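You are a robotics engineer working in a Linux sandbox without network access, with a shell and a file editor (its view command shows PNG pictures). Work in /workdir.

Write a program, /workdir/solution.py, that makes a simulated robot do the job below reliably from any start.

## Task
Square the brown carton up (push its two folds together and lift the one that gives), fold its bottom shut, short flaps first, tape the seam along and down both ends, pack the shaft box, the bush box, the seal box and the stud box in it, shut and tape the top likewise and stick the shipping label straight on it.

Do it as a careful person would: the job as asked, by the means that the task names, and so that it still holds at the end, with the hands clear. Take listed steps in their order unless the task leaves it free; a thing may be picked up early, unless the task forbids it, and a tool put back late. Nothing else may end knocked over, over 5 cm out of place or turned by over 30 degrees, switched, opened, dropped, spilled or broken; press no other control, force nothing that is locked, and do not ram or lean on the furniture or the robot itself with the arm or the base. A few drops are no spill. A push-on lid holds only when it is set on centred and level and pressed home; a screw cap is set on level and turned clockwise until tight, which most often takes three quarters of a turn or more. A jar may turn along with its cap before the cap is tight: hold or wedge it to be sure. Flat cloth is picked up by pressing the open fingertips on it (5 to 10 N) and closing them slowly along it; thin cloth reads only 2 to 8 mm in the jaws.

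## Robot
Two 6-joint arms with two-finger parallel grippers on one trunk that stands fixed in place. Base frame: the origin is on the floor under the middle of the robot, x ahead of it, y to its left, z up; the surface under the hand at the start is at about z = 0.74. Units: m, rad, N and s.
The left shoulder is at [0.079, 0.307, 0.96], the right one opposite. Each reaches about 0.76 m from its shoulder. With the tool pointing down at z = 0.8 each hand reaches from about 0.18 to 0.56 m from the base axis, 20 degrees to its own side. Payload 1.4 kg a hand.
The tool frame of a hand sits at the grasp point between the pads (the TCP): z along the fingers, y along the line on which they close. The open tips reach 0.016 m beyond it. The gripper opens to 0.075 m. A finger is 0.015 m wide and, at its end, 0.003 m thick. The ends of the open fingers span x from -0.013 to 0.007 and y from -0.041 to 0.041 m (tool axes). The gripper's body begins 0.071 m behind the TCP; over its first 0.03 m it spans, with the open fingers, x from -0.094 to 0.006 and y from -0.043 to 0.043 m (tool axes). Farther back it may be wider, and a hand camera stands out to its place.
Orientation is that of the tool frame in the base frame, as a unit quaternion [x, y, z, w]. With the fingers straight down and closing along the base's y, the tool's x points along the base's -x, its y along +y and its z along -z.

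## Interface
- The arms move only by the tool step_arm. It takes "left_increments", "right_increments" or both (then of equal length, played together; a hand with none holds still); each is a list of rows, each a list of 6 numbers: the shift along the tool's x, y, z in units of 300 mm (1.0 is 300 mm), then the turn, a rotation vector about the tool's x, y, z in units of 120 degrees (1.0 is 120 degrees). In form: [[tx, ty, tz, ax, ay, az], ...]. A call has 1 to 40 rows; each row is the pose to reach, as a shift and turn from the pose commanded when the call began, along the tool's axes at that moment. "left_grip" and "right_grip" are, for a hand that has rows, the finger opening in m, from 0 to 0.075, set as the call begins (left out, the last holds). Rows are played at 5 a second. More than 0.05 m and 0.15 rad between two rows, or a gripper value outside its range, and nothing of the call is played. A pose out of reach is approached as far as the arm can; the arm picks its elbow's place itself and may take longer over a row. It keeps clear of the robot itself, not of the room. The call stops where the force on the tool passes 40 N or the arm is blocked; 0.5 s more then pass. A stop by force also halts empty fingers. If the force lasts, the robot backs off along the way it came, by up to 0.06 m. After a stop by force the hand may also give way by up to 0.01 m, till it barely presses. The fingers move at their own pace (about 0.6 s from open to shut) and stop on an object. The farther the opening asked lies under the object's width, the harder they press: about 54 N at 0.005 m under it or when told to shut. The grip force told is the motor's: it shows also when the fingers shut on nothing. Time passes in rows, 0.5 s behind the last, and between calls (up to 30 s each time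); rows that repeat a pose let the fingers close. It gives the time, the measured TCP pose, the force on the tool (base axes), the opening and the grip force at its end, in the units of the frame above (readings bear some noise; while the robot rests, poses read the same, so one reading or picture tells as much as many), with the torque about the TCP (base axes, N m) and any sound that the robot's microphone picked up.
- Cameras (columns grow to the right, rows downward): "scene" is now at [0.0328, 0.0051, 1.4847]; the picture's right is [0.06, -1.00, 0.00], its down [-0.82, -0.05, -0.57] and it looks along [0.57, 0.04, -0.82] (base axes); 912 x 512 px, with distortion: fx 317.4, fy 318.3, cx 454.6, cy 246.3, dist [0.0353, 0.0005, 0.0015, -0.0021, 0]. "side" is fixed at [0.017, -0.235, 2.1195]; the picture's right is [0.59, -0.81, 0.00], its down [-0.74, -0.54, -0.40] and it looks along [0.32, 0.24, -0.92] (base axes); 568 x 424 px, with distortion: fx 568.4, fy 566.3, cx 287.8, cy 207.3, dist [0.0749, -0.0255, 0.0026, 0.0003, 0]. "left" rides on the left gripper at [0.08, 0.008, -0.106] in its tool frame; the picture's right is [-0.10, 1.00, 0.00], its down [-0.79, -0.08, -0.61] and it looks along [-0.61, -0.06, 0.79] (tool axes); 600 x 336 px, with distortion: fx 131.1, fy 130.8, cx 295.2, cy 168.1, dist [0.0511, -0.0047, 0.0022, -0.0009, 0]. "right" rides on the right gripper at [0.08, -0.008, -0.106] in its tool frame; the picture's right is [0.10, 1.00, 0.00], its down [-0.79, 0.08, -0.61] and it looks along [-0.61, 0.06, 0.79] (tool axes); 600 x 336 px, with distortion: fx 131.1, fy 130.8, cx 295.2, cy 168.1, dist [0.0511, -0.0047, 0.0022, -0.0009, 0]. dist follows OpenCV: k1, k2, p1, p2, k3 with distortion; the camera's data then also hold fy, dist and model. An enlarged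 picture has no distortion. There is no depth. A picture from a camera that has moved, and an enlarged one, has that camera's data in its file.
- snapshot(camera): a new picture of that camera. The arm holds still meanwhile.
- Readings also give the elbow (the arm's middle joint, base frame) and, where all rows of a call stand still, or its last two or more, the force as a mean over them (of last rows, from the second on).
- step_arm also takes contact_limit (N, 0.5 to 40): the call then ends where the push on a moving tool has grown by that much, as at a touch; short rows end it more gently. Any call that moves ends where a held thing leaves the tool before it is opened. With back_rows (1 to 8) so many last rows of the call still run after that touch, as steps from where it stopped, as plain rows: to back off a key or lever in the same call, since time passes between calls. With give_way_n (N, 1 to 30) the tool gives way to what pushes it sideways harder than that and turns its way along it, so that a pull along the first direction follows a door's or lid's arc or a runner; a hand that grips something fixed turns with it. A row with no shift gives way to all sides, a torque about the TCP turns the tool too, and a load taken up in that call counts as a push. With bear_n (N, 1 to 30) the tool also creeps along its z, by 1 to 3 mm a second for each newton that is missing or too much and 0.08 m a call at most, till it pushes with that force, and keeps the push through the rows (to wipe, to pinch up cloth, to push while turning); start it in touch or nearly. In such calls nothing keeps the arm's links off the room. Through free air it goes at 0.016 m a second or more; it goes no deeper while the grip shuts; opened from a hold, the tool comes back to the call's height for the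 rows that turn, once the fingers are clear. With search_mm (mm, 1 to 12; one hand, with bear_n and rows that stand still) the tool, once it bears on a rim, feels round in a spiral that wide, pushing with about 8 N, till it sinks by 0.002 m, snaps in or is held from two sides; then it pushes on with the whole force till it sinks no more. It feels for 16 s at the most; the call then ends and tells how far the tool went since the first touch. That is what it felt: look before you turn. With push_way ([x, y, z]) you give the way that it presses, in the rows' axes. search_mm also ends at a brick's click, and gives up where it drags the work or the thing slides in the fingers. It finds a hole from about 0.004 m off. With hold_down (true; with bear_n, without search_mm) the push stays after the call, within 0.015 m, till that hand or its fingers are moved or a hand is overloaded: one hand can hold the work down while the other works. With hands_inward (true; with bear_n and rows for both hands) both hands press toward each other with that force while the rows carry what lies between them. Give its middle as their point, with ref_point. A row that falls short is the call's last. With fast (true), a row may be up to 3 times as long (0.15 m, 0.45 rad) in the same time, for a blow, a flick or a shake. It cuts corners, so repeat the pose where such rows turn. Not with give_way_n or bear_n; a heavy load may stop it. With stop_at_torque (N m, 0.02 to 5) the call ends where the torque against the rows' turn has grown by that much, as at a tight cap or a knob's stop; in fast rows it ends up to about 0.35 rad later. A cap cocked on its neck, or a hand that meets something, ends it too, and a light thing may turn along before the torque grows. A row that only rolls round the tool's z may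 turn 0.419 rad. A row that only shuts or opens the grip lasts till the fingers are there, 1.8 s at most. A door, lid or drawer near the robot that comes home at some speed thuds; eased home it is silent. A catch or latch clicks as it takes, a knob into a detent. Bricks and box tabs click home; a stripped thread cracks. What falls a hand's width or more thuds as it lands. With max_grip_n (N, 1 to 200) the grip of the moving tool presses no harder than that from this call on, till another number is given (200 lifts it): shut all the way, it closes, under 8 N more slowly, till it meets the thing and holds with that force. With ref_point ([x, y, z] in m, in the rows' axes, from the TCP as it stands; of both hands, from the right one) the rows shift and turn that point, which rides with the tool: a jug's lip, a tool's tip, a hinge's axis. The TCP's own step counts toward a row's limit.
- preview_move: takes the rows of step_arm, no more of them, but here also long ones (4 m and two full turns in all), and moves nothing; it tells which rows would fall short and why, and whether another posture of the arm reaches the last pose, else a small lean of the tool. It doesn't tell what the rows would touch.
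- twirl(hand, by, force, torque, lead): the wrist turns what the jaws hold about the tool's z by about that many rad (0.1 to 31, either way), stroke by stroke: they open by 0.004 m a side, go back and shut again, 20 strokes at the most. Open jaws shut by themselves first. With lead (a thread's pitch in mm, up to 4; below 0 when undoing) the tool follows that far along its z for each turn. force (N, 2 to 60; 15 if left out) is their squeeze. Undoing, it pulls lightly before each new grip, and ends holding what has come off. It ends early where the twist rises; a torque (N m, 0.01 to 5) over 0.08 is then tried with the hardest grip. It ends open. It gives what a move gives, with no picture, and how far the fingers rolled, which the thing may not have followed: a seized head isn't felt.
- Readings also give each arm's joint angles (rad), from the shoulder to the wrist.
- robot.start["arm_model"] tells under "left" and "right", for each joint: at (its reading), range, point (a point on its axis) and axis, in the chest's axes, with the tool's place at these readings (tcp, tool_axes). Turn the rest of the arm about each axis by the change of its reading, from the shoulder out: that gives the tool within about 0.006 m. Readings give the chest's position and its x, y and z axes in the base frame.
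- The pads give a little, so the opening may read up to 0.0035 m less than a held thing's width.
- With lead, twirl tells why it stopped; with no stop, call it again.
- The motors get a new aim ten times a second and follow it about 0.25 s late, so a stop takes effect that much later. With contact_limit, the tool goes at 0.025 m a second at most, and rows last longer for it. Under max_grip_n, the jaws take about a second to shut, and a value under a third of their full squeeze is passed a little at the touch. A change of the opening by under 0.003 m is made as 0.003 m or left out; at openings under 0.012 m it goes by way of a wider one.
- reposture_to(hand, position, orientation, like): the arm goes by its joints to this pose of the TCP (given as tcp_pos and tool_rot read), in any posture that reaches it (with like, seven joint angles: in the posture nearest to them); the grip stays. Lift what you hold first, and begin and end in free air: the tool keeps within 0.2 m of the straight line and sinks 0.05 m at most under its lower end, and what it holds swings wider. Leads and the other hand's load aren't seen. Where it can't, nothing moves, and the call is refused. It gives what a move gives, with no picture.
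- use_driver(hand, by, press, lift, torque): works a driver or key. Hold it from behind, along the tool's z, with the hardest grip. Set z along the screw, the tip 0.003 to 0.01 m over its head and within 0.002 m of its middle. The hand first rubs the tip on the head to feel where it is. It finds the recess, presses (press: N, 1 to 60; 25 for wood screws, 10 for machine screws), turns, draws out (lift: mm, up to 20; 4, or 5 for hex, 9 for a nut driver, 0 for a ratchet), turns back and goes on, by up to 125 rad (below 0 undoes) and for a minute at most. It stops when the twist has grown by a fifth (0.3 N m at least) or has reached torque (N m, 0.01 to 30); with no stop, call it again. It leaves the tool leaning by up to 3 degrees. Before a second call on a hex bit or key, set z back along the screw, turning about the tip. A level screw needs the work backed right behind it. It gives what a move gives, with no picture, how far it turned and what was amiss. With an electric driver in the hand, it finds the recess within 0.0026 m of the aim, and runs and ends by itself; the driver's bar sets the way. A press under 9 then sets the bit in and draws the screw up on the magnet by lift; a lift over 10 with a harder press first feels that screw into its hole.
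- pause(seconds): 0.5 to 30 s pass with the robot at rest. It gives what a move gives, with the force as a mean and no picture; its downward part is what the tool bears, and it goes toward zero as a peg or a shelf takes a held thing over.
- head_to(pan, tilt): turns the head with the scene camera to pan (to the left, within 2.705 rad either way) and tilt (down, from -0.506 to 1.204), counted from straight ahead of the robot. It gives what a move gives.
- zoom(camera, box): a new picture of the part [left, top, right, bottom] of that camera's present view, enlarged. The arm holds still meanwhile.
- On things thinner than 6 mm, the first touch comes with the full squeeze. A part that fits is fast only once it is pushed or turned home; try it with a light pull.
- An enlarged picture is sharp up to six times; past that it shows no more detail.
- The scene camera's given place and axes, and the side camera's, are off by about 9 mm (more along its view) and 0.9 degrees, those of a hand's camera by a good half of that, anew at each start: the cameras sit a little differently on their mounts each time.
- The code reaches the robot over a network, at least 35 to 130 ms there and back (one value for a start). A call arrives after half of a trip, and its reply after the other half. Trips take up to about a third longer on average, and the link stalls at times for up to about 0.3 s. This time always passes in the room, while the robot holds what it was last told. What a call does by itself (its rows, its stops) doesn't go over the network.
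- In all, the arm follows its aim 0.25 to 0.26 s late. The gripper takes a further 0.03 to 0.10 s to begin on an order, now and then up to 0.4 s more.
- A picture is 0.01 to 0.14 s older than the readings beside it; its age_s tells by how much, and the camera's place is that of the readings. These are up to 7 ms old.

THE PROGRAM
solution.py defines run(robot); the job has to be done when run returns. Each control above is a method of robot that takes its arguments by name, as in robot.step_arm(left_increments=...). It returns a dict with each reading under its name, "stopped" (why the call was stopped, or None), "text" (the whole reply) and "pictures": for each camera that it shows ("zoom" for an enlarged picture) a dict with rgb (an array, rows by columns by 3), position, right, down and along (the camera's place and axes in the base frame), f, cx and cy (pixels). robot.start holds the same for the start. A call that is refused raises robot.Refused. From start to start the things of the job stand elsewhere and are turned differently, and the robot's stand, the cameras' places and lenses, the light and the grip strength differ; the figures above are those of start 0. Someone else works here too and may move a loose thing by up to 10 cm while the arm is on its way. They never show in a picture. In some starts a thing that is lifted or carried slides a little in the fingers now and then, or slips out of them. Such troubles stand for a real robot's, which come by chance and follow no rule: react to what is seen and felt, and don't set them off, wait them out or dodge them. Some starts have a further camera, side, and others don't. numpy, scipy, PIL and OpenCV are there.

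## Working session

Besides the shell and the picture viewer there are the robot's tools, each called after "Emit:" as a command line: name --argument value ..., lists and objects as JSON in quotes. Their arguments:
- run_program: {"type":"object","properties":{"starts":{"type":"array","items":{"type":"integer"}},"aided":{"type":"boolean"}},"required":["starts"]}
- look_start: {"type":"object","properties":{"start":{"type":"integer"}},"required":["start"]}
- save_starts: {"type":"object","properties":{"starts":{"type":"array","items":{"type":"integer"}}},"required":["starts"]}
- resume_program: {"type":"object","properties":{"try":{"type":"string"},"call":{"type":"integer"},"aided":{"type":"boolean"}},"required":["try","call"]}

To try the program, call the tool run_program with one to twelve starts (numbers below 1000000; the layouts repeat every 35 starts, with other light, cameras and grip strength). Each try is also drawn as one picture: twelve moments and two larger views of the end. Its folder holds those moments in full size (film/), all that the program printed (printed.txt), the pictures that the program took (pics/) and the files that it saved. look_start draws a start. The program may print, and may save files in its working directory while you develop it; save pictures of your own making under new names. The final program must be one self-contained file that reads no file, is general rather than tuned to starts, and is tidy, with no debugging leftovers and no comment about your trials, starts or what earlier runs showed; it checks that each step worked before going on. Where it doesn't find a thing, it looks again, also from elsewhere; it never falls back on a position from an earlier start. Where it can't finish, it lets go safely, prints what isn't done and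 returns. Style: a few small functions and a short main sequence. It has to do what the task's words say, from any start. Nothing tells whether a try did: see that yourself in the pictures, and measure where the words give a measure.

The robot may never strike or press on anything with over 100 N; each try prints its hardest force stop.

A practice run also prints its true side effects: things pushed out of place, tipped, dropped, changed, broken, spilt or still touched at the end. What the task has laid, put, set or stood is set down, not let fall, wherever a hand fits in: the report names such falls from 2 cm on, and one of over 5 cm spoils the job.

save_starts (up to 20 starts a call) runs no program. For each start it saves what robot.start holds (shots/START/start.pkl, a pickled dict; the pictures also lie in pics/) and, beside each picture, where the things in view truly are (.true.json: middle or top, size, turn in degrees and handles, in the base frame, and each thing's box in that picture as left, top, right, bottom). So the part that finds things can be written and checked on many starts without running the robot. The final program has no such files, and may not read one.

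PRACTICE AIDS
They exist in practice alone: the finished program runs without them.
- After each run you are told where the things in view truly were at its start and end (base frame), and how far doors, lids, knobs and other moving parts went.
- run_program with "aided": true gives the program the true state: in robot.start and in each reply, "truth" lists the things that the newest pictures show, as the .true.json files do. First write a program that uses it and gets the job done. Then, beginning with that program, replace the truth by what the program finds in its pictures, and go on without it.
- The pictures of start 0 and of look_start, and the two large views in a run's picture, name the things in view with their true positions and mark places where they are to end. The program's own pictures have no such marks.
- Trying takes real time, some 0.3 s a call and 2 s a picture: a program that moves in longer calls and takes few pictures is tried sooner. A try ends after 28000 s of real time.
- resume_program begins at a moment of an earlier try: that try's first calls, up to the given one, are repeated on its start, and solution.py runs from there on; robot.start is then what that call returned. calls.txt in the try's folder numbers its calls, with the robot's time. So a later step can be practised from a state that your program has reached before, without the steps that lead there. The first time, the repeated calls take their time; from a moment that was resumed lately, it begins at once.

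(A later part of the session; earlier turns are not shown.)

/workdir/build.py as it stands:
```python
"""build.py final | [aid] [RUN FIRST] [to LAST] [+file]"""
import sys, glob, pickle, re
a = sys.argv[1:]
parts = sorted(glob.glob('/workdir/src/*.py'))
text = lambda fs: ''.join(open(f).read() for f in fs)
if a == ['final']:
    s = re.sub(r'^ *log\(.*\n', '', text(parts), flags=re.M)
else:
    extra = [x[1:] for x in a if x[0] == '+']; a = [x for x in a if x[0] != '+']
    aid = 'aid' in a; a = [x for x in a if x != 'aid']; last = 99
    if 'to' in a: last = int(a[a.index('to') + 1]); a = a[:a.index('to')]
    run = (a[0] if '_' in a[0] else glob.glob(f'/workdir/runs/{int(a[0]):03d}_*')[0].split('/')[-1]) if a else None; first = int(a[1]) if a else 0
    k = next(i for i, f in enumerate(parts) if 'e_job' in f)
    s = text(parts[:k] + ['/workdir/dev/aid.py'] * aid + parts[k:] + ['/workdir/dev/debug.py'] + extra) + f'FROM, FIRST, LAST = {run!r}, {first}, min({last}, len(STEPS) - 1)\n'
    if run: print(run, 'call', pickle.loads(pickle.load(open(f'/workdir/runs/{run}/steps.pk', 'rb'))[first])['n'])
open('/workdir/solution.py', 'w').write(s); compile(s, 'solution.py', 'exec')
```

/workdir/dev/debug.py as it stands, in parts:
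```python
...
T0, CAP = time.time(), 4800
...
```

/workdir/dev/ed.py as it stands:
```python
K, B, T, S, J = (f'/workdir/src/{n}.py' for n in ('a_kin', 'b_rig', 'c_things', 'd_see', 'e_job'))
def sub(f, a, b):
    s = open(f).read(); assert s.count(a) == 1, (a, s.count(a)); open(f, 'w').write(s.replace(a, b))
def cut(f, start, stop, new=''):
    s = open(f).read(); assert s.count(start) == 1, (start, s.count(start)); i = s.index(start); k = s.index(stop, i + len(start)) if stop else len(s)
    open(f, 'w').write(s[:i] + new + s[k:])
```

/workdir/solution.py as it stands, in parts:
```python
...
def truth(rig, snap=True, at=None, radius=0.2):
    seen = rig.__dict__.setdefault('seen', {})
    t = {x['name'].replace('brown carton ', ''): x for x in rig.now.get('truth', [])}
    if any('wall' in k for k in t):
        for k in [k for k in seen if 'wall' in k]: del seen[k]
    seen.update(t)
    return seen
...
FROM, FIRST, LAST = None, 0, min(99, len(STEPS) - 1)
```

```bash
cd /workdir && sed -n 860,1402p src/e_job.py | head -c 29000
```

```text
def hold_flaps(rig, end):
    """Presses a long flap down with each left fingertip; the near flap, which stays in sight, tells if one has gone between them."""
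    across = np.clip(-rig.astray, -0.011, 0.011)
    for _ in range(3):
        C = find_carton(rig, end + ' ajar')
        hold_down(rig, C, end, (across, *FIRST_HOLD[1:]), CLOSING, [0, -3, -14])
        seen = LOOKS[end + ' ajar'].check(rig, C, 0.3)
        if seen.quality < 0.65 or seen.bends[-1] > 77:
            return
        log('REHOLD', seen.bends)
        across += 0.009 if seen.bends[-1] > 65 else -0.009
        rig.insist({'left': press_on(C, end, across, *FIRST_HOLD[1:], CLOSING[0][0])}, 0.015)
        rig.retire('left')
    raise Trouble('the long flaps could not be held down')


def bring_gun(rig, end):
    """Holds the long flaps down with the left hand and brings the gun over the carton's right end."""
    take_gun(rig, TAPING_GRASP)
    hold_flaps(rig, end)
    C = find_held_carton(rig, end + ' shut')
    rig.travel('right', gun_on(C, end, -0.15, 0.05, -3), step=0.035)
    return Stroke(rig, C, end)


def tape_right_end(rig, stroke):
    """Rolls up the right end, and again a little aside if the tape is not heard to unwind."""
    for stroke.across in (0.005, 0.016, -0.008):
        stroke.settle(-0.16, 0.03, -3)
        stroke.sight()
        stroke.roll(-0.163, -0.064, -3, tries=2, step=0.02)
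        stroke.touch(-WALL, -0.064, -3, (7, 0))
        for up in (-0.04, -0.016):
            stroke.roll(-WALL, up, -3, (7, 0))
        if 'rip' in rig.heard:
            break
        stroke.pull = np.zeros(3)
        stroke.roll(-0.16, -0.016, -3)
    stroke.across = 0.0
    stroke.roll(-WALL, 0.028, -3, tries=3)
    stroke.sight()
    stroke.roll(-0.109, 0.028, -3, tries=4)


def tape_seam(rig, stroke):
    """Rolls along the seam; half way the left hand makes room and holds the carton by its far flap."""
    stroke.feel(-0.109, 0, -3)
    stroke.touch(-0.109, 0.0125, -3, (0, -7))
    stroke.sight()
    for along, tilt in ((-0.08, -6), (-0.05, -10), (-0.02, -15)):
        stroke.roll(along, 0.0125, tilt, (0, -7))
    rig.shift(left=0.05 * Z)
    stroke.brace = hold_down(rig, stroke.C, stroke.end, side_hold(rig, stroke.C, stroke.end)[1], ((0.04, 0), (0.01, 0)), [0, 1.5, -14])
    stroke.C = find_held_carton(rig, stroke.end + ' shut')
    for along, tilt in ((0.02, -28), (0.05, -40), (0.08, -48)):
        stroke.sight(0.62)
        stroke.roll(along, 0.0125, tilt, (0, -7))
    stroke.touch(0.09, 0.0125, -48, (0, -7))
    stroke.sight(0.62)
    stroke.roll(0.113, 0.0125, -48, (0, -7), tries=2)


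def tape_left_end(rig, stroke):
    """Rolls down the left end and tips the gun until its blade is heard to cut."""
    stroke.across = -0.006
    stroke.roll(0.152, 0.018, -48, tries=3)
    stroke.roll(0.15, -0.013, -48, tries=3)
    stroke.touch(WALL, -0.013, -48, (-7, 0))
    stroke.C, rig.heard = find_held_carton(rig, stroke.end + ' shut'), ''
    stroke.roll(WALL, -0.04, -48, (-7, 0), tries=2)
    for tilt, force in ((-20, 5), (-14, 8), (-8, 9)):
        stroke.roll(WALL, -0.064, -48, (-7, 0), tries=2)
        stroke.roll(WALL, -0.064, tilt, (-force, 0))
        if 'snap' in rig.heard:
            return
    log('NOT CUT')


def lay_tape(rig, end):
    """Lays one strip up the right end, along the seam and down the left end, and cuts it."""
    stroke, rig.heard = persist(rig, lambda: bring_gun(rig, end)), ''
    tape_right_end(rig, stroke)
    tape_seam(rig, stroke)
    log('seam', rig.heard.count('rip'), rig.heard.count('snap'))
    tape_left_end(rig, stroke)
    stroke.pull = np.zeros(3)
    stroke.roll(0.15, -0.06, -25, step=0.015)
    stroke.brace = None
    rig.shift(left=0.05 * Z)
    rig.retire('left')
    stroke.roll(0.165, -0.055, -25, step=0.015)
    stroke.roll(0.17, 0.04, -35, step=0.02)
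    log('taped', rig.heard.count('rip'), rig.heard.count('snap'), flaps(truth(rig)))


def tape(rig, end):
    """Tapes the carton, after bringing it back to its place if an earlier strip has dragged it off."""
    place = rig.places[end + ' taping']
    if not near(rig.places['carton'], place, 0.06, 20):
        if rig.shape == end + ' shut':
            slide_shut(rig, rig.shape, place, lambda C, tries: near(C, place, 0.03, 10))
        else:
            fold_long_flaps(rig, end)
    lay_tape(rig, end)
    park_gun(rig)
    if not is_taped(rig, end):
        raise Trouble('the tape did not stay on all the way')


def drag_shut(rig, C, goal):
    """Slides the taped carton, which has just been seen, toward the goal."""
    height, back = (2 * WIDTH + 0.003, 0.03) if rig.shape == 'tipped' else (CREASE[rig.shape.split()[0]] + 0.003, -0.06)
    points = {hand: [[x, y * SIGN[hand], height] for x, y in ((0, 0.1), (back, 0.095), (back, 0.06), (back, 0.03))] for hand in HANDS}
    drag(rig, C @ pose(R=turn(Z, 180 * (yaw_of(C) > yaw_of(goal) + 90))), goal, points, 7 + 2 * (rig.shape == 'top shut'))


def slide_shut(rig, shape, goal, serves):
    """Slides the taped carton toward the goal until its place serves."""
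    for tries in range(5):
        C = find_carton(rig, shape)
        if serves(C, tries):
            return C
        drag_shut(rig, C, goal)
    raise Trouble('the carton could not be slid into place')


def stand_upright(rig):
    """Brings the carton, taped at the bottom, to the station and turns it by two quarters; each time it is seen how it has come to lie."""
    def serves(C, tries):
        return turn_plan(rig, 2, C, station)[0] > 0.001 - 0.003 * tries or near(C, station, 0.012, 4)

    station = rig.places['station']
    for _ in range(7):
        shape = how_it_lies(rig)
        if shape == 'top open':
            return find_carton(rig, shape)
        if shape == 'bottom shut':
            turn_over(rig, 2, slide_shut(rig, shape, station, serves), 'tipped')
        elif can_turn(rig, 3, find_carton(rig, shape), -0.015):
            turn_over(rig, 3, rig.places['carton'], 'top open')
        else:
            drag_shut(rig, rig.places['carton'], station)
    raise Trouble('the carton could not be stood upright')


# ---------------------------------------------------------------- the boxes

def box_grasp(name, azimuth, lean, along=0.0):
    return pose([along, 0, max(0.021, BOXES[name][2] - 0.016)], aim(azimuth, lean))


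def work_space(rig):
    """The blocks that the carton will sweep and the balls of the left hand, as far as they come near the table."""
    F, S, A, B, T = (rig.places[name] for name in ('carton', 'squaring', 'station', 'bench', 'bottom taping'))
    blocks = [flat_room(between(F, S, s)) for s in (0, 0.5, 1)]
    blocks += [block(between(C, T, s), [-0.115, -0.15, 0], [0.115, 0.15, 0.2]) for s in (0, 0.5, 1) for C in (A, B)]
    blocks += [block(S, [-0.145, 0, 0], [0.145, 0.19, 0.2]), block(A, [-0.16, -0.15, 0], [0.16, 0.15, 0.2]),
               block(B, [0, -0.3, 0], [0.45, 0.17, 0.2])]
    poses = [at_fold(S, 'left', LEFT_FOLD + out * Y, lean) for out in (0, 0.03) for lean in (45, 62)]
    for number, start in ((1, S), (2, A), (3, A)):
        roll = turn_plan(rig, number, start, A, tuple(BOXES))[1].get('left', -60)
        poses += [clamp(C, 'left', p, a + roll, out) for C, p, a in quarter_turn(number, start, A) for out in (0, 0.03)]
    balls = arm_balls('left', np.array([joints('left', T) for T in poses]), hand_balls(0.04)).reshape(-1, 4) + [0, 0, 0, 0.018]
    return blocks, balls[balls[:, 2] - balls[:, 3] < TABLE + 0.05]


def stands_clear(name, place, space):
    return clearance(balls_of(name, place)[None], *space)[0]


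def box_grasps(rig, name, place, leans=(0, 15, -15, 30, 45), along=0.0, least=0.003):
    """Those of the grasps with these leans that the arm can make at this place of the box, the best first."""
    grasps = [pose(R=turn(Z, flip)) @ box_grasp(name, 0, lean, along) for lean in leans for flip in (0, 180)]
    opening = min(0.075, BOXES[name][1] + 0.03)
    rated = [(rig.rate('left', [moved(place @ G, up * Z) for up in (0.005, 0.065)], (name,), opening), G) for G in grasps]
    return [G for spare, G in sorted(rated, key=lambda pair: -min(pair[0], 0.008)) if spare > least]


def packing_grasps(rig, name, place, least=0.003):
    return box_grasps(rig, name, place, PACKING[name][2:3], PACKING[name][3], least)


def is_free(rig, name, place, room):
    balls = balls_of(name, moved(place, 0.005 * Z))
    return on_table(rig, balls) > min(0.02, on_table(rig, balls_of(name, rig.places[name]))) and clearance(balls[None], rig.obstacles((name, 'table')))[0] > room


def carry_box(rig, name, space):
    """Takes a box to the nearest free place outside the space, if possible lying so that it can be packed from there."""
    B = rig.places[name]
    grasps = box_grasps(rig, name, B)
    places = spots(np.arange(0.2, 0.66, 0.025), np.arange(0.25, 0.74, 0.025), (0, -30, 30, -60, -90)) if grasps else []
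    places = sorted((T for T in places if stands_clear(name, T, space) > 0.004 and gap(T, B)[0] > 0.022), key=lambda T: gap(T, B)[0])
    for ready in (True, False):
        for place in places:
            if is_free(rig, name, place, 0.022) and (not ready or packing_grasps(rig, name, place, 0.007)):
                for G in grasps:
                    P = place @ pose(R=turn(Z, 180 * (G[0, 0] > 0)))
                    if rig.rate('left', [moved(P @ G, up * Z) for up in (0.005, 0.065)], (name,), 0.075) > 0.004:
                        if pick(rig, 'left', name, G, BOXES[name][1], 15):
                            set_down(rig, 'left', P)
                        return True
    return False


def slide_box(rig, name, place, T):
    """Slides a box to the place with the fingertips, whose pose is T, on its top."""
    end = place @ np.linalg.inv(rig.places[name]) @ T
    slide(rig, {'left': [between(T, end, share) for share in (0, 0.2, 0.45, 0.7, 1)]}, 6, 5)


def pull_box(rig, name, space):
    """Slides a box that the jaws cannot take to where they can, or else out of the space; if possible lengthwise, lest it roll over."""
    B = rig.places[name]
    away = unit((B[:3, 3] - shoulder('left')) * [1, 1, 0])
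    azimuth = np.degrees(np.arctan2(away[1], away[0]))
    edge = (0.013 - np.array(BOXES[name]) / 2) * np.clip(2 * away @ B[:3, :3], -1, 1)
    touches = [tip(put(B, share * edge + BOXES[name][2] * Z) + 0.005 * away * (roll == 0), aim(azimuth + skew, lean, roll=roll))
               for share in (0, 0.5, 1) for roll in (0, 90, -90) for skew in (0, -25, 25) for lean in (15, 25, 31, 37, 0, -12)]
    T = best(touches, lambda T: min(0.008, rig.rate('left', [moved(T, up * Z) for up in (0.005, 0.025)], (name,))), -1)
    places = [moved(B, -distance * turn(Z, way) @ away) for distance in (0.04, 0.07, 0.1, 0.14, 0.18) for way in (0, -25, 25, -50, 50, -70, 70, -90, 90, -110, 110, -140, 140, 180)]
    places = [P for P in places if rig.rate('left', moved(T, 0.01 * Z), (name,)) > -0.004 and all(is_free(rig, name, between(B, P, s), 0.012 * s - 0.004) for s in (0.3, 0.6, 1))
              and rig.rate('left', moved(P @ np.linalg.inv(B) @ T, 0.01 * Z), (name,)) > 0.004]
    steady = [P for P in places if 0.7 * BOXES[name][2] * abs(unit(P[:3, 3] - B[:3, 3]) @ B[:3, 1]) < BOXES[name][1] / 2 - 0.005]
    ready, within_reach, aside = (lambda P: stands_clear(name, P, space) > 0.01 and packing_grasps(rig, name, P, 0.008),
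                                  lambda P: box_grasps(rig, name, P, least=0.008) and not box_grasps(rig, name, B),
                                  lambda P: stands_clear(name, P, space) > 0.015 > stands_clear(name, B, space))
    for serves, among in ((ready, steady), (within_reach, steady), (ready, places), (within_reach, places), (aside, steady + places)):
        place = next(filter(serves, among), None)
        if place is not None:
            slide_box(rig, name, place, T)
            return True
    return False


def shift_box(rig, name, space):
    """Moves a box out of the space and within reach, or else a neighbour that hinders this; False if nothing can be moved."""
    if carry_box(rig, name, space) or pull_box(rig, name, space):
        return True
    for side in (0.1, 0.19):
        zone = [block(flat(*rig.places[name][:2, 3], 0), [-0.19, -0.1, 0], [0.1, side, 0.1])]
        neighbours = [other for other in BOXES if other != name and other in rig.blocks and stands_clear(other, rig.places[other], (zone, None)) < 0]
        if any(way(rig, other, (space[0] + zone, space[1])) for way in (carry_box, pull_box) for other in neighbours):
            return True
    return False


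def clear_boxes(rig, zone, space):
    """Moves the boxes that stand in the zone to outside the space, but for those that cannot be moved yet."""
    for _ in range(10):
        names = [name for name in BOXES if stands_clear(name, find(rig, name), zone) < -0.004]
        names.sort(key=lambda name: (not box_grasps(rig, name, rig.places[name]), -BOXES[name][2]))
        if not any(persist(rig, lambda: shift_box(rig, name, space)) for name in names):
            return log('left in the way', [(name, stands_clear(name, rig.places[name], zone)) for name in names])
    raise Trouble('the boxes could not be moved out of the way')


def place_flat(rig):
    """Slides the flat carton to where it can be squared, and moves the boxes out of the way."""
    goal = rig.places['squaring'] @ pose(-RUN_UP)
    least = min(0.004, rate_squaring(rig, rig.places['squaring'], rig.places['station']) - 0.001)
    for tries in range(5):
        C, space = find_tube(rig)[0], work_space(rig)
        if gap(C, goal)[0] < 0.025 + 0.005 * tries and rate_squaring(rig, C @ pose(RUN_UP), rig.places['station']) > least - 0.003 * tries ** 2:
            clear_boxes(rig, space, space)
            return find_tube(rig)[0]
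        clear_boxes(rig, (space[0][:3], None), space)
        drag(rig, C, goal, {'left': [[0, 0.04, 0.01]], 'right': [[0, -0.2, 0.01], [0, -0.15, 0.01]]}, 6)
        rig.retire('right')
    raise Trouble('the flat carton could not be slid into place')


# For each box: its place across and along the carton, the hand's lean, where along the box it grips and how it is turned.
PACKING = {'shaft box': (0.036, -0.064, 32, -0.004, -90), 'bush box': (-0.036, -0.074, 32, -0.012, -90),
           'seal box': (0.033, 0.03, -8, 0.012, -81), 'stud box': (-0.036, 0.024, -5, 0.02, -90)}


def take_box(rig, name):
    for _ in range(6):
        grasps = packing_grasps(rig, name, find(rig, name))
        if grasps and pick(rig, 'left', name, grasps[0], BOXES[name][1], 15):
            return
        if not grasps and not shift_box(rig, name, ([block(rig.places['carton'], [-0.11, -0.3, 0], [0.11, 0.16, 0.2])], None)):
            break
    raise Trouble(f'the {name} could not be taken')


def inside(C, name, x, y, z, side, pitch=0):
    """The left hand that holds a box at this place in the carton, tilted across and along it."""
    lean, along, yaw = PACKING[name][2:]
    return C @ pose([x, y, z], turn(Y, -side) @ turn(X, -pitch) @ turn(Z, yaw)) @ box_grasp(name, 0, lean, along)


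def lower_box(rig, C, name):
    """Lowers the box into the carton, tilted as far as the arm's reach asks for, and leaves it there.

    If the hand comes down on the far wall or on the box beside it, it goes down once more, a little nearer to the robot."""
    across, along, lean = PACKING[name][:3]
    above, below, pitch = (along + 0.01, along, 0) if lean > 0 else (along, along + 0.01, 20)
    over = 0.087 - box_grasp(name, 0, 0)[2, 3]

    def tilted(x, y, z, pitch=0):
        return best([inside(C, name, x, y, z, side, pitch) for side in (0, 8, 15, 22)], lambda T: min(0.2, margin('left', T)), -0.1)

    way = [tilted(x * across, above, z, share * pitch) for x, z, share in ((0, 0.215, 1), (0, 0.14, 0.75), (0.35, over + 0.024, 0.6))]
    rig.travel('left', way[0], step=0.03)
    try:
        rig.track({'left': way}, cap=5)
        for x in (across, across - 0.007):
            rig.track({'left': [tilted(x, above, z, 0.6 * pitch) for z in (over, 0.036)]}, cap=5, tries=2)
            low = tilted(x, below, 0.016, 0.1 * pitch)
            rig.track({'left': low}, cap=4)
            rig.move({'left': moved(rig.told['left'], -0.011 * Z)}, 0.006)
            log('lowered', name, x, rig.at('left')[2, 3] - low[2, 3] + 0.009)
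            if rig.at('left')[2, 3] < low[2, 3] + 0.009:
                break
        release(rig, 'left', C @ flat(across, along, -90, 0.007), 0.012)
    except Slipped as slip:
        print(slip)
    height = rig.at('left')[2, 3]
    rig.insist({'left': [T for T in (tilted(across, along, 0.05, 0.6 * pitch), way[2], way[1]) if T[2, 3] > height] + way[:1]}, 0.025)


def pack(rig, name):
    """Puts a box into the carton; if it is then not seen in there, it is looked for on the table."""
    rig.retire('right')
    for _ in range(3):
        find_carton(rig, 'top open')
        C = on_bench(rig)
        persist(rig, lambda: (take_box(rig, name), lower_box(rig, C, name)))
        rig.blocks.pop(name, None)
        if is_packed(rig, C, name):
            return
    raise Trouble(f'the {name} is not in the carton')


# ---------------------------------------------------------------- the label

def label_grasp(pitch, skew, roll, along=-0.044, up=0.0, opening=0.0):
    """The jaws, one above the other, with the lower fingertip at this place in the label's frame."""
    return tip([along, 0, up] + opening / 2 * turn(Y, pitch) @ Z, turn(Y, pitch) @ turn(Z, skew) @ aim(0, 90, roll=roll))


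def label_gap(pitch):
    """How far the lower fingertip goes below the label's free end, and the opening that keeps the upper one above it."""
    below = 0.015 * np.tan(np.radians(pitch)) + 0.014
    return below, min(0.075, (below + 0.014) / np.cos(np.radians(pitch)))


def before_label(pitch, skew, roll, along, up=0.0):
    below, opening = label_gap(pitch)
    return label_grasp(pitch, skew, roll, along, up - below, opening)


def label_ways(rig):
    """The pitches, skews and rolls at which the right hand can take the label and has not tried to, the flattest first."""
    def reaches(way):
        poses = [F @ before_label(*way, *at) for at in ((-0.078, 0), (-0.04, 0), (-0.06, 0.07))]
        return (way not in rig.tried and rig.rate('right', poses, ('feeder', 'carton'), label_gap(way[0])[1]) > 0.005
                and rig.allows('right', moved(poses[0], [-0.011, 0.009, 0])))

    F = find_label(rig)
    ways = (next(filter(reaches, ((pitch, skew, roll) for pitch in range(10, 61, 5))), None) for skew in range(-45, 46, 15) for roll in (90, -90))
    return sorted(filter(None, ways), key=awkwardness)


def awkwardness(way):
    return max(way[0], 20) + 0.2 * abs(way[1])


def sticking_aim(rig, C, P, T, least):
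    """How the left hand can press on the label at its place P while the right one holds it with the pose T; None if it cannot."""
    holding = [T, moved(T, -0.05 * P[:3, 0])]
    above = clearance(arm_balls('right', joints('right', T), hand_balls(0)), [block(C, *SHAPES['top shut'][0])])[0] > -0.002
    if above and rig.rate('right', holding + [moved(T, 0.07 * Z)], ('carton',), 0.01) > least:
        for R in (aim(azimuth, lean) for azimuth in (-40, -70, -10) for lean in (25, 45)):
            presses = [tip(put(P, [x, 0, 0.02]), R) for x in (0.045, 0.01, -0.045)]
            if rig.rate('left', presses, ('carton',)) > least and apart(presses[:2], holding) > 0.01 + least:
                return R
    return None


def label_plan(rig, C, ways, least):
    """The first of the ways that serves for this place of the carton, the label's place, the pitch for laying it and the left hand's aim."""
    for way in ways if standing_room(rig, C, 0.1) > least else ():
        for slope in (30, 40):
            for P in (C @ flat(side * 0.045, 0, yaw, CREASE['top'] + 0.0035) for side in (-1, 1) for yaw in (90, -90)):
                R = sticking_aim(rig, C, P, P @ label_grasp(slope, *way[1:], up=0.008), least)
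                if R is not None:
                    return way, P, slope, R
    return None


def place_for_label(rig, ways):
    """Slides the finished carton to where the label can be put on, and gives the plan for that."""
    def cost(C, least):
        plan = label_plan(rig, C, ways, least)
        return awkwardness(plan[0]) if plan else 200

    for least in (0.012, 0.009, 0.005, 0):
        ease, goal = highest(FINISHING, lambda C: -cost(C, least))
        if ease > -200:
            break
    C = slide_shut(rig, 'top shut', goal, lambda C, tries: cost(C, least - 0.004 - 0.003 * tries) < min(199, 8 + 6 * tries - ease))
    return next(filter(None, (label_plan(rig, C, ways, spare) for spare in (0.008, 0.005, 0.002, -0.004, -0.017))))


def take_label(rig, *way):
    """Feels for the feeder's wall with the lower fingertip, shuts the jaws on the label clear of the feeder's lip and peels it off."""
    F, (below, opening) = find_label(rig), label_gap(way[0])
    rig.travel('right', F @ before_label(*way, -0.078, below + 0.025), opening)
    rig.track({'right': [F @ before_label(*way, *at) for at in ((-0.078, below), (-0.078, 0), (-0.078, 0), (-0.052, 0))]}, cap=3, step=0.008)
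    if 'right' in rig.adrift and gap(rig.at('right'), F @ before_label(*way, -0.052))[0] > 0.015:
        raise Trouble('the hand could not come up to the label')
    rig.move({'right': moved(rig.told['right'], 0.032 * F[:3, 0])}, 0.005)
    wall = put(np.linalg.inv(F), put(rig.at('right') @ np.linalg.inv(before_label(*way, 0)), 0 * X))[0]
    log('wall', wall)
    for share in (1, 0.65, 0.3):
        rig.track({'right': F @ label_grasp(*way, wall - 0.0175, -below * share, opening * share)}, cap=3, tries=2, step=0.006, grip={'right': opening * share})
    rig.move({'right': moved(rig.told['right'], (F @ (label_grasp(*way, up=0.002) - label_grasp(*way, up=-0.3 * below, opening=0.3 * opening)))[:3, 3])},
             0.004, grip={'right': 0}, wait=5, max_grip_n=30)
    for _ in range(2):
        if rig.opening('right') > 0.003:
            log('LIP', rig.opening('right'))
            rig.move({'right': moved(rig.told['right'], -0.005 * F[:3, 0])}, 0.004, grip={'right': 0.018}, wait=1)
            rig.grip('right', 0, 30)
    rig.insist({'right': moved(rig.told['right'], 0.1 * Z)}, 0.012)


def hold_label(rig, P, way):
    """Lays the label on its place P, drawing back so that it cannot buckle, until the camera sees it lie straight; gives where it lies."""
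    stages, aimed = ((0.01, 0.1), (-0.015, 0.065), (-0.032, 0.035), (-0.044, 0.014)), P
    rig.load['right'] = np.array([[0, 0, 0.04, 0.035]])
    rig.travel('right', P @ label_grasp(*way, *stages[0]), step=0.025)
    rig.load['right'] = NOTHING
    for tries in range(4):
        rig.track({'right': [aimed @ label_grasp(*way, *at) for at in stages]}, cap=3, step=0.012)
        lies = find_laid_label(rig, P)
        if lies is not None:
            if near(lies, P, 0.008 + 0.005 * tries, 2.5 + tries):
                return lies
            aimed = P @ between(np.eye(4), np.linalg.inv(lies) @ P, 0.8) @ np.linalg.inv(P) @ aimed
        rig.move({'right': [moved(rig.told['right'], (along + 0.044) * P[:3, 0] + (up - 0.014) * Z) for along, up in stages[::-1]]}, 0.015)
    raise Trouble('the label could not be laid straight')


def press_label(rig, P, R, places):
    """Presses the label on with the left fingertip, spot by spot; the fingertip stays on the last."""
    rows = []
    for x in places:
        T = tip(put(P, [x, 0, 0]), R)
        rows += [moved(T, 0.015 * Z), T, pushing('left', T, -6 * Z), pushing('left', T, -6.1 * Z), T, moved(T, 0.015 * Z)]
    rig.move({'left': rows[:-2]}, 0.012)


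def stick_label(rig):
    """The right hand lays the label on the carton and lets go once the left one has pressed its far half on."""
    rig.retire()
    waits = not rig.tried or label_waits(rig)
    (pitch, skew, roll), P, slope, R = place_for_label(rig, label_ways(rig) if waits else rig.tried[-1:])
    log('label plan', pitch, skew, roll, P[:3, 3], yaw_of(P), slope)
    rig.retire()
    if waits:
        rig.tried.append((pitch, skew, roll))
        take_label(rig, pitch, skew, roll)
    lies = hold_label(rig, P, (slope, skew, roll))
    rig.travel('left', tip(put(P, [0.045, 0, 0.03]), R), 0)
    press_label(rig, lies, R, (0.045, 0.025, 0.008))
    rig.grip('right', 0.012)
    rig.move({'right': moved(rig.told['right'], 0.004 * Z - 0.04 * P[:3, 0])}, 0.008)
    rig.shift(left=0.05 * Z, right=0.05 * Z - 0.01 * P[:3, 0])
    rig.places.update(label=P, pressing=pose(R=R))


def check_label(rig):
    """Where the label lies, which must be straight on the carton."""
    rig.retire()
    lies = find_laid_label(rig, rig.places['label'])
    if lies is None or not near(lies, rig.places['label'], 0.03, 8):
        raise Trouble('the label does not sit straight on the carton')
    return lies


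def smooth_label(rig):
    lies, R = check_label(rig), rig.places['pressing'][:3, :3]
    rig.travel('left', tip(put(lies, [0.006, 0, 0.03]), R), 0)
    press_label(rig, lies, R, (0.006, -0.012, -0.03, -0.047))
    rig.shift(left=0.05 * Z)
    check_label(rig)


STEPS = (
    ('looking over the table', survey),
    ('readying the tape gun', ready_gun),
    ('clearing the table', lambda rig: (choose_places(rig), place_flat(rig))),
    ('squaring the carton', square_up),
    ('turning it bottom up', turn_bottom_up),
    ('folding the short bottom flaps', lambda rig: fold_short_flaps(rig, 'bottom')),
    ('folding the long bottom flaps', lambda rig: fold_long_flaps(rig, 'bottom')),
    ('taping the bottom', lambda rig: tape(rig, 'bottom')),
    ('standing it upright', stand_upright),
    *((f'packing the {name}', lambda rig, name=name: pack(rig, name)) for name in BOXES),
    ('folding the short top flaps', lambda rig: fold_short_flaps(rig, 'top')),
    ('folding the long top flaps', lambda rig: fold_long_flaps(rig, 'top')),
    ('taping the top', lambda rig: tape(rig, 'top')),
    ('putting the tape gun back', return_gun),
    ('sticking the label on', stick_label),
    ('pressing the label down', smooth_label),
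)


def let_go(rig):
    """Sets down what a hand still holds where it was taken from, and takes the hands aside."""
    try:
        for hand, name in list(rig.holds.items()):
            set_down(rig, hand, rig.places[name])
        rig.withdraw()
    except (Trouble, rig.robot.Refused) as trouble:
        print(f'The hands could not be taken clear: {trouble}.')


def attempt(rig, step):
    """Does a step; after trouble the hands are taken aside and it is begun anew, twice at the most."""
    for _ in range(2):
        try:
            return step(rig)
        except Trouble as trouble:
            print(f'Once more: {trouble}.')
            log('RETRY', rig.n, trouble, shot(rig, f'retry{rig.n}'))
            let_go(rig)
    return step(rig)


def run(robot):
    rig = Rig(robot)
    for number, (_, step) in enumerate(STEPS):
        try:
            attempt(rig, step)
        except (Trouble, robot.Refused) as trouble:
            print(f'Gave up: {trouble}. Not done: ' + ', '.join(name for name, _ in STEPS[number:]) + '.')
            return let_go(rig)
    print('The carton is packed, taped and labelled.')
```

```bash
cd /workdir && sed -n 225,470p src/d_see.py | cut -c1-240
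```

```text
def sharpness(view, faces, weights=1):
    lengths, sharp = edge_marks(view, faces, weights)
    return lengths @ (sharp / (sharp + 0.2) - 0.3)


def support(view, faces):
    """The share of the edges of these faces that the picture bears out."""
    lengths, sharp = edge_marks(view, faces)
    return lengths @ (sharp > 0.07) / (lengths.sum() + 1)


def merit(view, faces):
    return sharpness(view, faces) + 600 * support(view, faces)


def fit_edges(view, shape, values, spread, reach=22):
    """Moves a shape, by about this spread, so that most of its edges come to lie on sharp ones in the picture."""
    faces = placed(shape, values)
    seen = in_sight(view, edge_pieces(faces), faces)
    if seen.sum() < 6:
        return values
    pixels = view.pixels(edge_pieces(faces)[seen])
    normals, sharp = contrasts(view, pixels, reach)
    marks = sharp / (sharp + 0.12) * np.linalg.norm(pixels[:, 1] - pixels[:, 0], axis=1)[:, None] / 40
    slopes = np.array([((view.pixels(edge_pieces(placed(shape, values + move))[seen]) - pixels).mean(1) * normals).sum(1) for move in np.diag(spread)])
    chance, kept = np.random.default_rng(0), np.zeros((1, len(values)))
    for width in np.geomspace(1.2, 0.04, 12):
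        guesses = chance.choice(kept, 600) + chance.normal(0, width, (600, len(values))) * (chance.random((600, len(values))) < 0.6)
        offsets = np.clip(np.int32(guesses @ slopes + reach + 0.5), 0, 2 * reach)
        scores = ndimage.gaussian_filter1d(marks, 0.8 + 1.5 * width, axis=1)[np.arange(len(marks)), offsets].sum(1)
        kept = guesses[np.argsort(0.25 * (guesses ** 2).sum(1) - scores)[:20]]
    return values + kept.mean(0) * spread


Sighting = namedtuple('Sighting', 'quality place bends')


class Looks:
    """What a thing looks like: its shape, which may bend in these ways, and the signs that a picture gives of it.

    A good fit is believed at once, a fair one only if more looks give no better."""

    def __init__(self, shape, signs, radius, bends=((),), steps=(), refine=None, good=0.72, fair=0.52, period=180):
        self.shape, self.signs, self.radius, self.bends, self.refine = shape, signs, radius, bends, refine
        self.steps, self.good, self.fair, self.period = np.r_[0.07 * radius, 0.07 * radius, 8, steps], good, fair, period
        self.middle = shape(*bends[0]).mean((0, 1))

    def match(self, view, place, share=0.75, yaws=(0,)):
        """The best fit near this place; it counts for nothing unless the picture shows that share of the thing."""
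        view.eye[2, 3] += TABLE - place[2, 3]
        signs = np.float32(self.signs(view))
        turned = [place @ pose(self.middle, turn(Z, yaw)) @ pose(-self.middle) for yaw in yaws]
        values = fit_outline(view, signs, self.shape, [np.r_[T[:2, 3], yaw_of(T), bend] for T in turned for bend in self.bends], self.steps)
        if self.refine:
            values = self.refine(view, signs, self.shape, values)
        quality, shown = agreement(view, signs, placed(self.shape, values))
        if self.refine:
            quality = 0.3 * quality + 0.7 * support(view, placed(self.shape, values))
        log('   match', values, round(quality, 2), round(shown, 2), keep_match(self, view, values, quality, shown))
        return Sighting(quality * (shown > share), flat(*values[:3], place[2, 3]), values[3:])

    def check(self, rig, place, *options):
        return self.match(look(rig, put(place, self.middle), self.radius), place, *options)

    def likely_places(self, view, z):
        """The places at this height that look most like the thing, the best first."""
        mask, points = view.plan(self.signs(view) > 0.5, z + self.middle[2])
        faces = self.shape(*self.bends[0]) - self.middle
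        half, scores = int(np.linalg.norm(faces[..., :2], axis=-1).max() / 0.004) + 5, 0
        for yaw in range(0, self.period, 15):
            inside = np.zeros((2 * half + 1,) * 2, np.uint8)
            for corners in put(flat(0, 0, yaw), faces)[..., 1::-1]:
                cv2.fillConvexPoly(inside, np.int32(np.round(half + corners / 0.004)), 1)
            kernel = 2.0 * inside - cv2.dilate(inside, np.ones((7, 7)))
            scores = np.maximum(scores, cv2.filter2D(np.float32(mask), -1, kernel, borderType=cv2.BORDER_CONSTANT))
        least = max(6, 0.1 * scores.max())
        while scores.max() > least:
            point = points[np.unravel_index(scores.argmax(), scores.shape)]
            scores[np.linalg.norm(points - point, axis=-1) < 0.6 * self.radius] = 0
            yield point

    def sightings(self, rig, name, guess, z):
        """Looks where the thing should be, then again with the arms aside, then all over the table, then with the head turned."""
        if guess is not None:
            yield self.check(rig, guess)
            for hand in sorted(HANDS, key=lambda hand: gap(rig.at(hand), guess)[0]):
                if rig.retire(hand):
                    yield self.check(rig, guess)
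        others = [b for other in ('gun', 'leaflet') if other != name for b in rig.blocks.get(other, ())]
        about = pose(R=np.eye(3) if guess is None else guess[:3, :3]) @ pose(-self.middle)
        for pan in (0, 0.3, -0.3):
            view = turn_head(rig, pan)
            for height in sorted({z, z if guess is None else guess[2, 3]}, reverse=True):
                points = [p for p in self.likely_places(view, height) if clearance(np.r_[p, 0][None, None], others)[0] > 0.01]
                for point in points[:3]:
                    yield self.check(rig, moved(about, point), 0.35 if pan else 0.5, range(10 - self.period // 2, self.period // 2, 20))

    def search(self, rig, name, guess=None, z=TABLE):
        """The thing's place and how it is bent; the more looks it takes, the less good the best of them need be."""
        found = Sighting(0, None, ())
        for count, sighting in enumerate(self.sightings(rig, name, guess, z)):
            found = max(found, sighting, key=lambda fit: fit.quality)
            if found.quality > max(self.fair, self.good - 0.05 * count):
                break
        if rig.head[0]:
            turn_head(rig, 0)
        if found.quality < self.fair:
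            raise Trouble(f'the {name} is not to be seen as it should be')
        return found.place, found.bends


def turn_head(rig, pan, tilt=1.05):
    if rig.head != (pan, tilt):
        rig.head = pan, tilt
        rig.call('head_to', pan=pan, tilt=tilt)
    return look(rig)


# ---------------------------------------------------------------- finding the things

def hulls(mask):
    """The mask with each of its parts filled up to be convex."""
    filled = np.uint8(mask)
    for part in cv2.findContours(filled, cv2.RETR_EXTERNAL, cv2.CHAIN_APPROX_SIMPLE)[0]:
        cv2.fillConvexPoly(filled, cv2.convexHull(part), 1)
    return filled.view(bool)


def signs_of(colour, against, fill=ndimage.binary_fill_holes):
    """Pixels of the colour, and what they enclose, speak for a thing."""
    def signs(view):
        own = fill(ndimage.binary_closing(view.shows(colour), iterations=2))
        return np.where(own, 1.0, -1.0 * np.any([view.shows(other) for other in against], 0)) * ~view.hidden

    return signs


def card_signs(view):
    """Card is pinker than wood, though less so in the shade."""
    pink = view.pinkness() + 0.12 * np.maximum(0, -view.tones[..., 0] - 0.45)
    return np.where(view.shows('brown'), np.clip(pink / 0.025, -1, 1), -1.0 * view.shows('grey')) * ~view.hidden * (view.tones[..., 0] > -1.6)


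def gun_shape():
    """Its red hub and handle."""
    return np.vstack([disc(np.array([0.037, 0.009, 0.053]), 0.038), cuboid(np.array([-0.15, -0.028, 0.016]), [-0.021, -0.007, 0.041])])


def label_shape():
    return face([-0.057, -0.038, 0], 0.114 * X, 0.076 * Y)[None]


def tube_shape(near):
    """The carton on its long wall; its near end reaches so far."""
    def faces(shear):
        corner, depth, length = np.array([-near, -LENGTH, 0.003]), (near + DEPTH + FLAP) * X, 2 * LENGTH * Y
        side = 2 * WIDTH * turn(X, -shear) @ -Y + 0.004 * Z
        return np.array([face(corner, depth, length), face(corner + side, depth, length), face(corner, depth, side), face(corner + length, depth, side)])

    return faces


def skewed(degrees):
    return np.eye(3) + np.radians(degrees) * np.outer(X, Y)


def upright_shape(end):
    """The standing carton: its four flaps, then its four walls."""
    def faces(skew, *angles):
        flaps, walls = [], []
        for way, angle in zip((Y, -Y, X, -X), angles):
            along, inward = np.cross(Z, way), np.sin(np.radians(angle)) * -way + np.cos(np.radians(angle)) * Z
            half, foot = along * [WIDTH, LENGTH, 0], way * [WIDTH, LENGTH, 0]
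            hinge = foot + (CREASE[end] - 0.0035 * abs(way[1])) * Z + 0.002 * np.cross(along, inward)
            flaps.append(face(hinge - half + 0.002 * along, 2 * half - 0.004 * along, FLAP * inward))
            walls.append(face(foot + 0.0015 * (way - along) - half, 2 * half + 0.003 * along, CREASE[end] * Z))
        return np.array(flaps + walls) @ skewed(skew)

    return faces


def shut_shape(end):
    return lambda skew: cuboid(np.array([-WIDTH - 0.0015, -LENGTH - 0.0015, 0]), [WIDTH + 0.0015, LENGTH + 0.0015, CREASE[end] + 0.002]) @ skewed(skew)


def refine_walls(view, signs, shape, values, bends=(3,)):
    """Fits the edges from several beginnings, since shadows and the leaflet can lead the outline astray."""
    spread, given = np.r_[0.007, 0.007, 2.5, bends], values[3:]
    for _ in range(2):
        starts = [np.r_[values[:3] + move, given] for move in np.vstack([np.zeros(3), np.diag([0.016, 0.016, 7]), -np.diag([0.016, 0.016, 7])])]
        values = max((fit_edges(view, shape, start, spread) for start in starts), key=lambda fit: sharpness(view, placed(shape, fit)))
    return values


def refine_tube(view, signs, shape, values):
    """Tries other shears that leave the upper wall in place, since the outline tells little of the shear."""
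    def sheared(shear):
        shift = 2 * WIDTH * (np.cos(np.radians(shear)) - np.cos(np.radians(values[3]))) * turn(Z, values[2]) @ Y
        return fit_edges(view, shape, np.r_[values[:3] + shift, shear], spread)

    spread = np.array([0.006, 0.006, 2, 3.5])
    fits = map(sheared, {max(2, round(values[3]) + more) for more in range(-21, 29, 7)})
    return fit_edges(view, shape, max(fits, key=lambda fit: merit(view, placed(shape, fit)) - 100 * (fit[3] < -2)), spread)


def refine_upright(view, signs, shape, values):
    """Finds each flap's angle by where its edges show, the free one above all, and fits all edges."""
    def score(k, angle):
        faces = placed(shape, np.r_[values[:4 + k], angle, values[5 + k:]])
        weights = np.kron(np.eye(8)[k], np.repeat([0, 0.3, 1, 0.3], 6))
        return sharpness(view, faces, weights) + 0.12 * small[view.cover(faces, 2)].sum() - 0.05 * abs(angle - values[4 + k])

    small = cv2.blur(signs, (2, 2))[::2, ::2]
    values = refine_walls(view, signs, shape, values, (3, 0.1, 0.1, 4, 4))
    for _ in range(2):
        for k in (3, 2, 0, 1):
            values[4 + k] = max(np.arange(-12, 93 if k > 1 else 120, 3), key=lambda angle: score(k, angle))
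        values = fit_edges(view, shape, values, np.array([0.005, 0.005, 2, 3, 4, 4, 4, 4]))
    return values


BOX_COLOURS = dict(zip(BOXES, ('blue', 'green', 'yellow', 'red')))
LOOKS = {name: Looks(lambda name=name: cuboid(*np.array(SHAPES[name][0])), signs_of(colour, ('brown', 'orange', *BOX_COLOURS.values()), hulls), 0.13, fair=0.62)
         for name, colour in BOX_COLOURS.items()}
LOOKS.update({
    'gun': Looks(gun_shape, signs_of('red', ('brown', 'orange', 'grey')), 0.18, period=360),
    'label': Looks(label_shape, signs_of('white', ('brown', 'orange', 'black', 'grey')), 0.125),
    'tube': Looks(tube_shape(DEPTH + FLAP), card_signs, 0.27, [(2,), (25,), (55,), (90,)], [6], refine_tube, 0.66),
    'tipped': Looks(tube_shape(DEPTH + 0.004), card_signs, 0.25, [(90,)], [0], refine_walls)})
for end in CREASE:
    LOOKS[end + ' open'] = Looks(upright_shape(end), card_signs, 0.25, [(skew, 0, 0, 0, 0) for skew in ((0, -14, 14) if end == 'bottom' else (0,))],
                                 [0] * 5, partial(refine_walls, bends=(3,) * 5), 0.62)
    LOOKS[end + ' folded'] = LOOKS[end + ' ajar'] = Looks(
        upright_shape(end), card_signs, 0.25, [(0, 60, 60, 0, 0), (0, 95, 95, 0, 0), (0, 90, 90, 0, 27), (0, 90, 90, 53, 53)], [0] * 5, refine_upright, 0.62)
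    LOOKS[end + ' shut'] = Looks(shut_shape(end), card_signs, 0.25, [(0,)], [0], refine_walls)


def plate_edges(view):
    """Pieces of the plate's edge that the retired arms leave in sight, and how sharp an edge, and the first one outward, is beside them."""
    front, side, z = PLATE
    corners = np.array([[-0.07, -side, z], [front, -side, z], [front, side, z], [-0.07, side, z]])
    pieces = edge_pieces(corners[None], 24)[:72]
    pieces = pieces[view.contains(view.pixels(pieces) + [0, 6]).all(1) & (abs(pieces[:, :, 0] - 0.06) > 0.066).all(1)]
    normals, sharp = contrasts(view, view.pixels(pieces), 32)
    sharp = np.minimum(sharp, 0.25)
```

```bash
cd /workdir && cat dev/cases.py; ls -lt /tmp/*.py | head -5; grep -l ajar /tmp/*.py | xargs ls -lt | head -3; f=$(grep -l ajar /tmp/*.py | xargs ls -t | grep -v e2.py | head -1); cat $f | head -40
```

```text
import pickle, sys, glob
from PIL import Image
def cases(run):
    out = []
    with open(f'/workdir/runs/{run}/cases.pk', 'rb') as f:
        while True:
            try: out.append(pickle.load(f))
            except EOFError: return out
if __name__ == '__main__':
    files = []
    for a in sys.argv[1:]:
        run, calls = a.split(':')
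        for c in cases(run):
            if str(c[1]) in calls.split(',') or c[0] in calls.split(','):
                fn = f'/tmp/c_{run}_{c[1]}.png'; Image.fromarray(c[2]['rgb']).save(fn); files.append(fn)
    print(' '.join(files))
-rw-r--r-- 1 agent agent  4985 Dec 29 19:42 /tmp/e2.py
-rw-r--r-- 1 agent agent   740 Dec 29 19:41 /tmp/g.py
-rw-r--r-- 1 agent agent  1051 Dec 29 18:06 /tmp/h.py
-rw-r--r-- 1 agent agent 10958 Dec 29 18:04 /tmp/e1.py
-rw-r--r-- 1 agent agent   178 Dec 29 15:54 /tmp/e5.py
-rw-r--r-- 1 agent agent  4985 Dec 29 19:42 /tmp/e2.py
-rw-r--r-- 1 agent agent   740 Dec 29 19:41 /tmp/g.py
-rw-r--r-- 1 agent agent   638 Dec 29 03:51 /tmp/v2.py
import sys
exec(open('/workdir/dev/vl.py').read())
import re
for run in sys.argv[1:]:
    cs={c[1]:c for c in cases(run) if c[0].startswith('fit')}; o=open(f'/workdir/runs/{run}/o.txt').read()
    for m in re.finditer(r'ajar .*\n(?:  VISION.*\n)*(?:  STOP.*\n)*hold (\S+) \[.*?\] (.*)\n +match .*? (\S+) (\S+) (bottom|top) shut @(\d+)',o):
        c=cs[int(m[6])]; end=m[5]
        f=true_tube(c[3]); C=flat(*c[5][0][:3])
        rig=Replay(); rig.use(c); rig.mount,rig.grey=c[6]; rig.wide=c[2]
        view=head_view(rig,c[2]); s=LOOKS[end+' folded'].match(view,C,0.3)
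        print(run[:3]+run[9:],end[:3],round(float(m[1])*1000),re.findall(r'[bf]%sf=(\d+)'%end[0],m[2]),m[3],'folded',round(s.quality,2),np.round(s.bends[3:]),flush=True)
```

```bash
cd /workdir && cp -r src src_090 && S=$(( $(date -u -d '21:29:00' +%s) - $(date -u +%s) - 15 )) && sed -i "s/^T0, CAP = time.time(), .*/T0, CAP = time.time(), $S/" dev/debug.py && grep -n "^T0" dev/debug.py && python3 build.py final && cp solution.py final_090.py && python3 -c "exec(open('solution.py').read())" && python3 build.py && python3 -c "exec(open('solution.py').read()); print(FROM, FIRST, LAST, CAP, truth())"
```

```text
7:T0, CAP = time.time(), 6213
None 0 18 6213 
```

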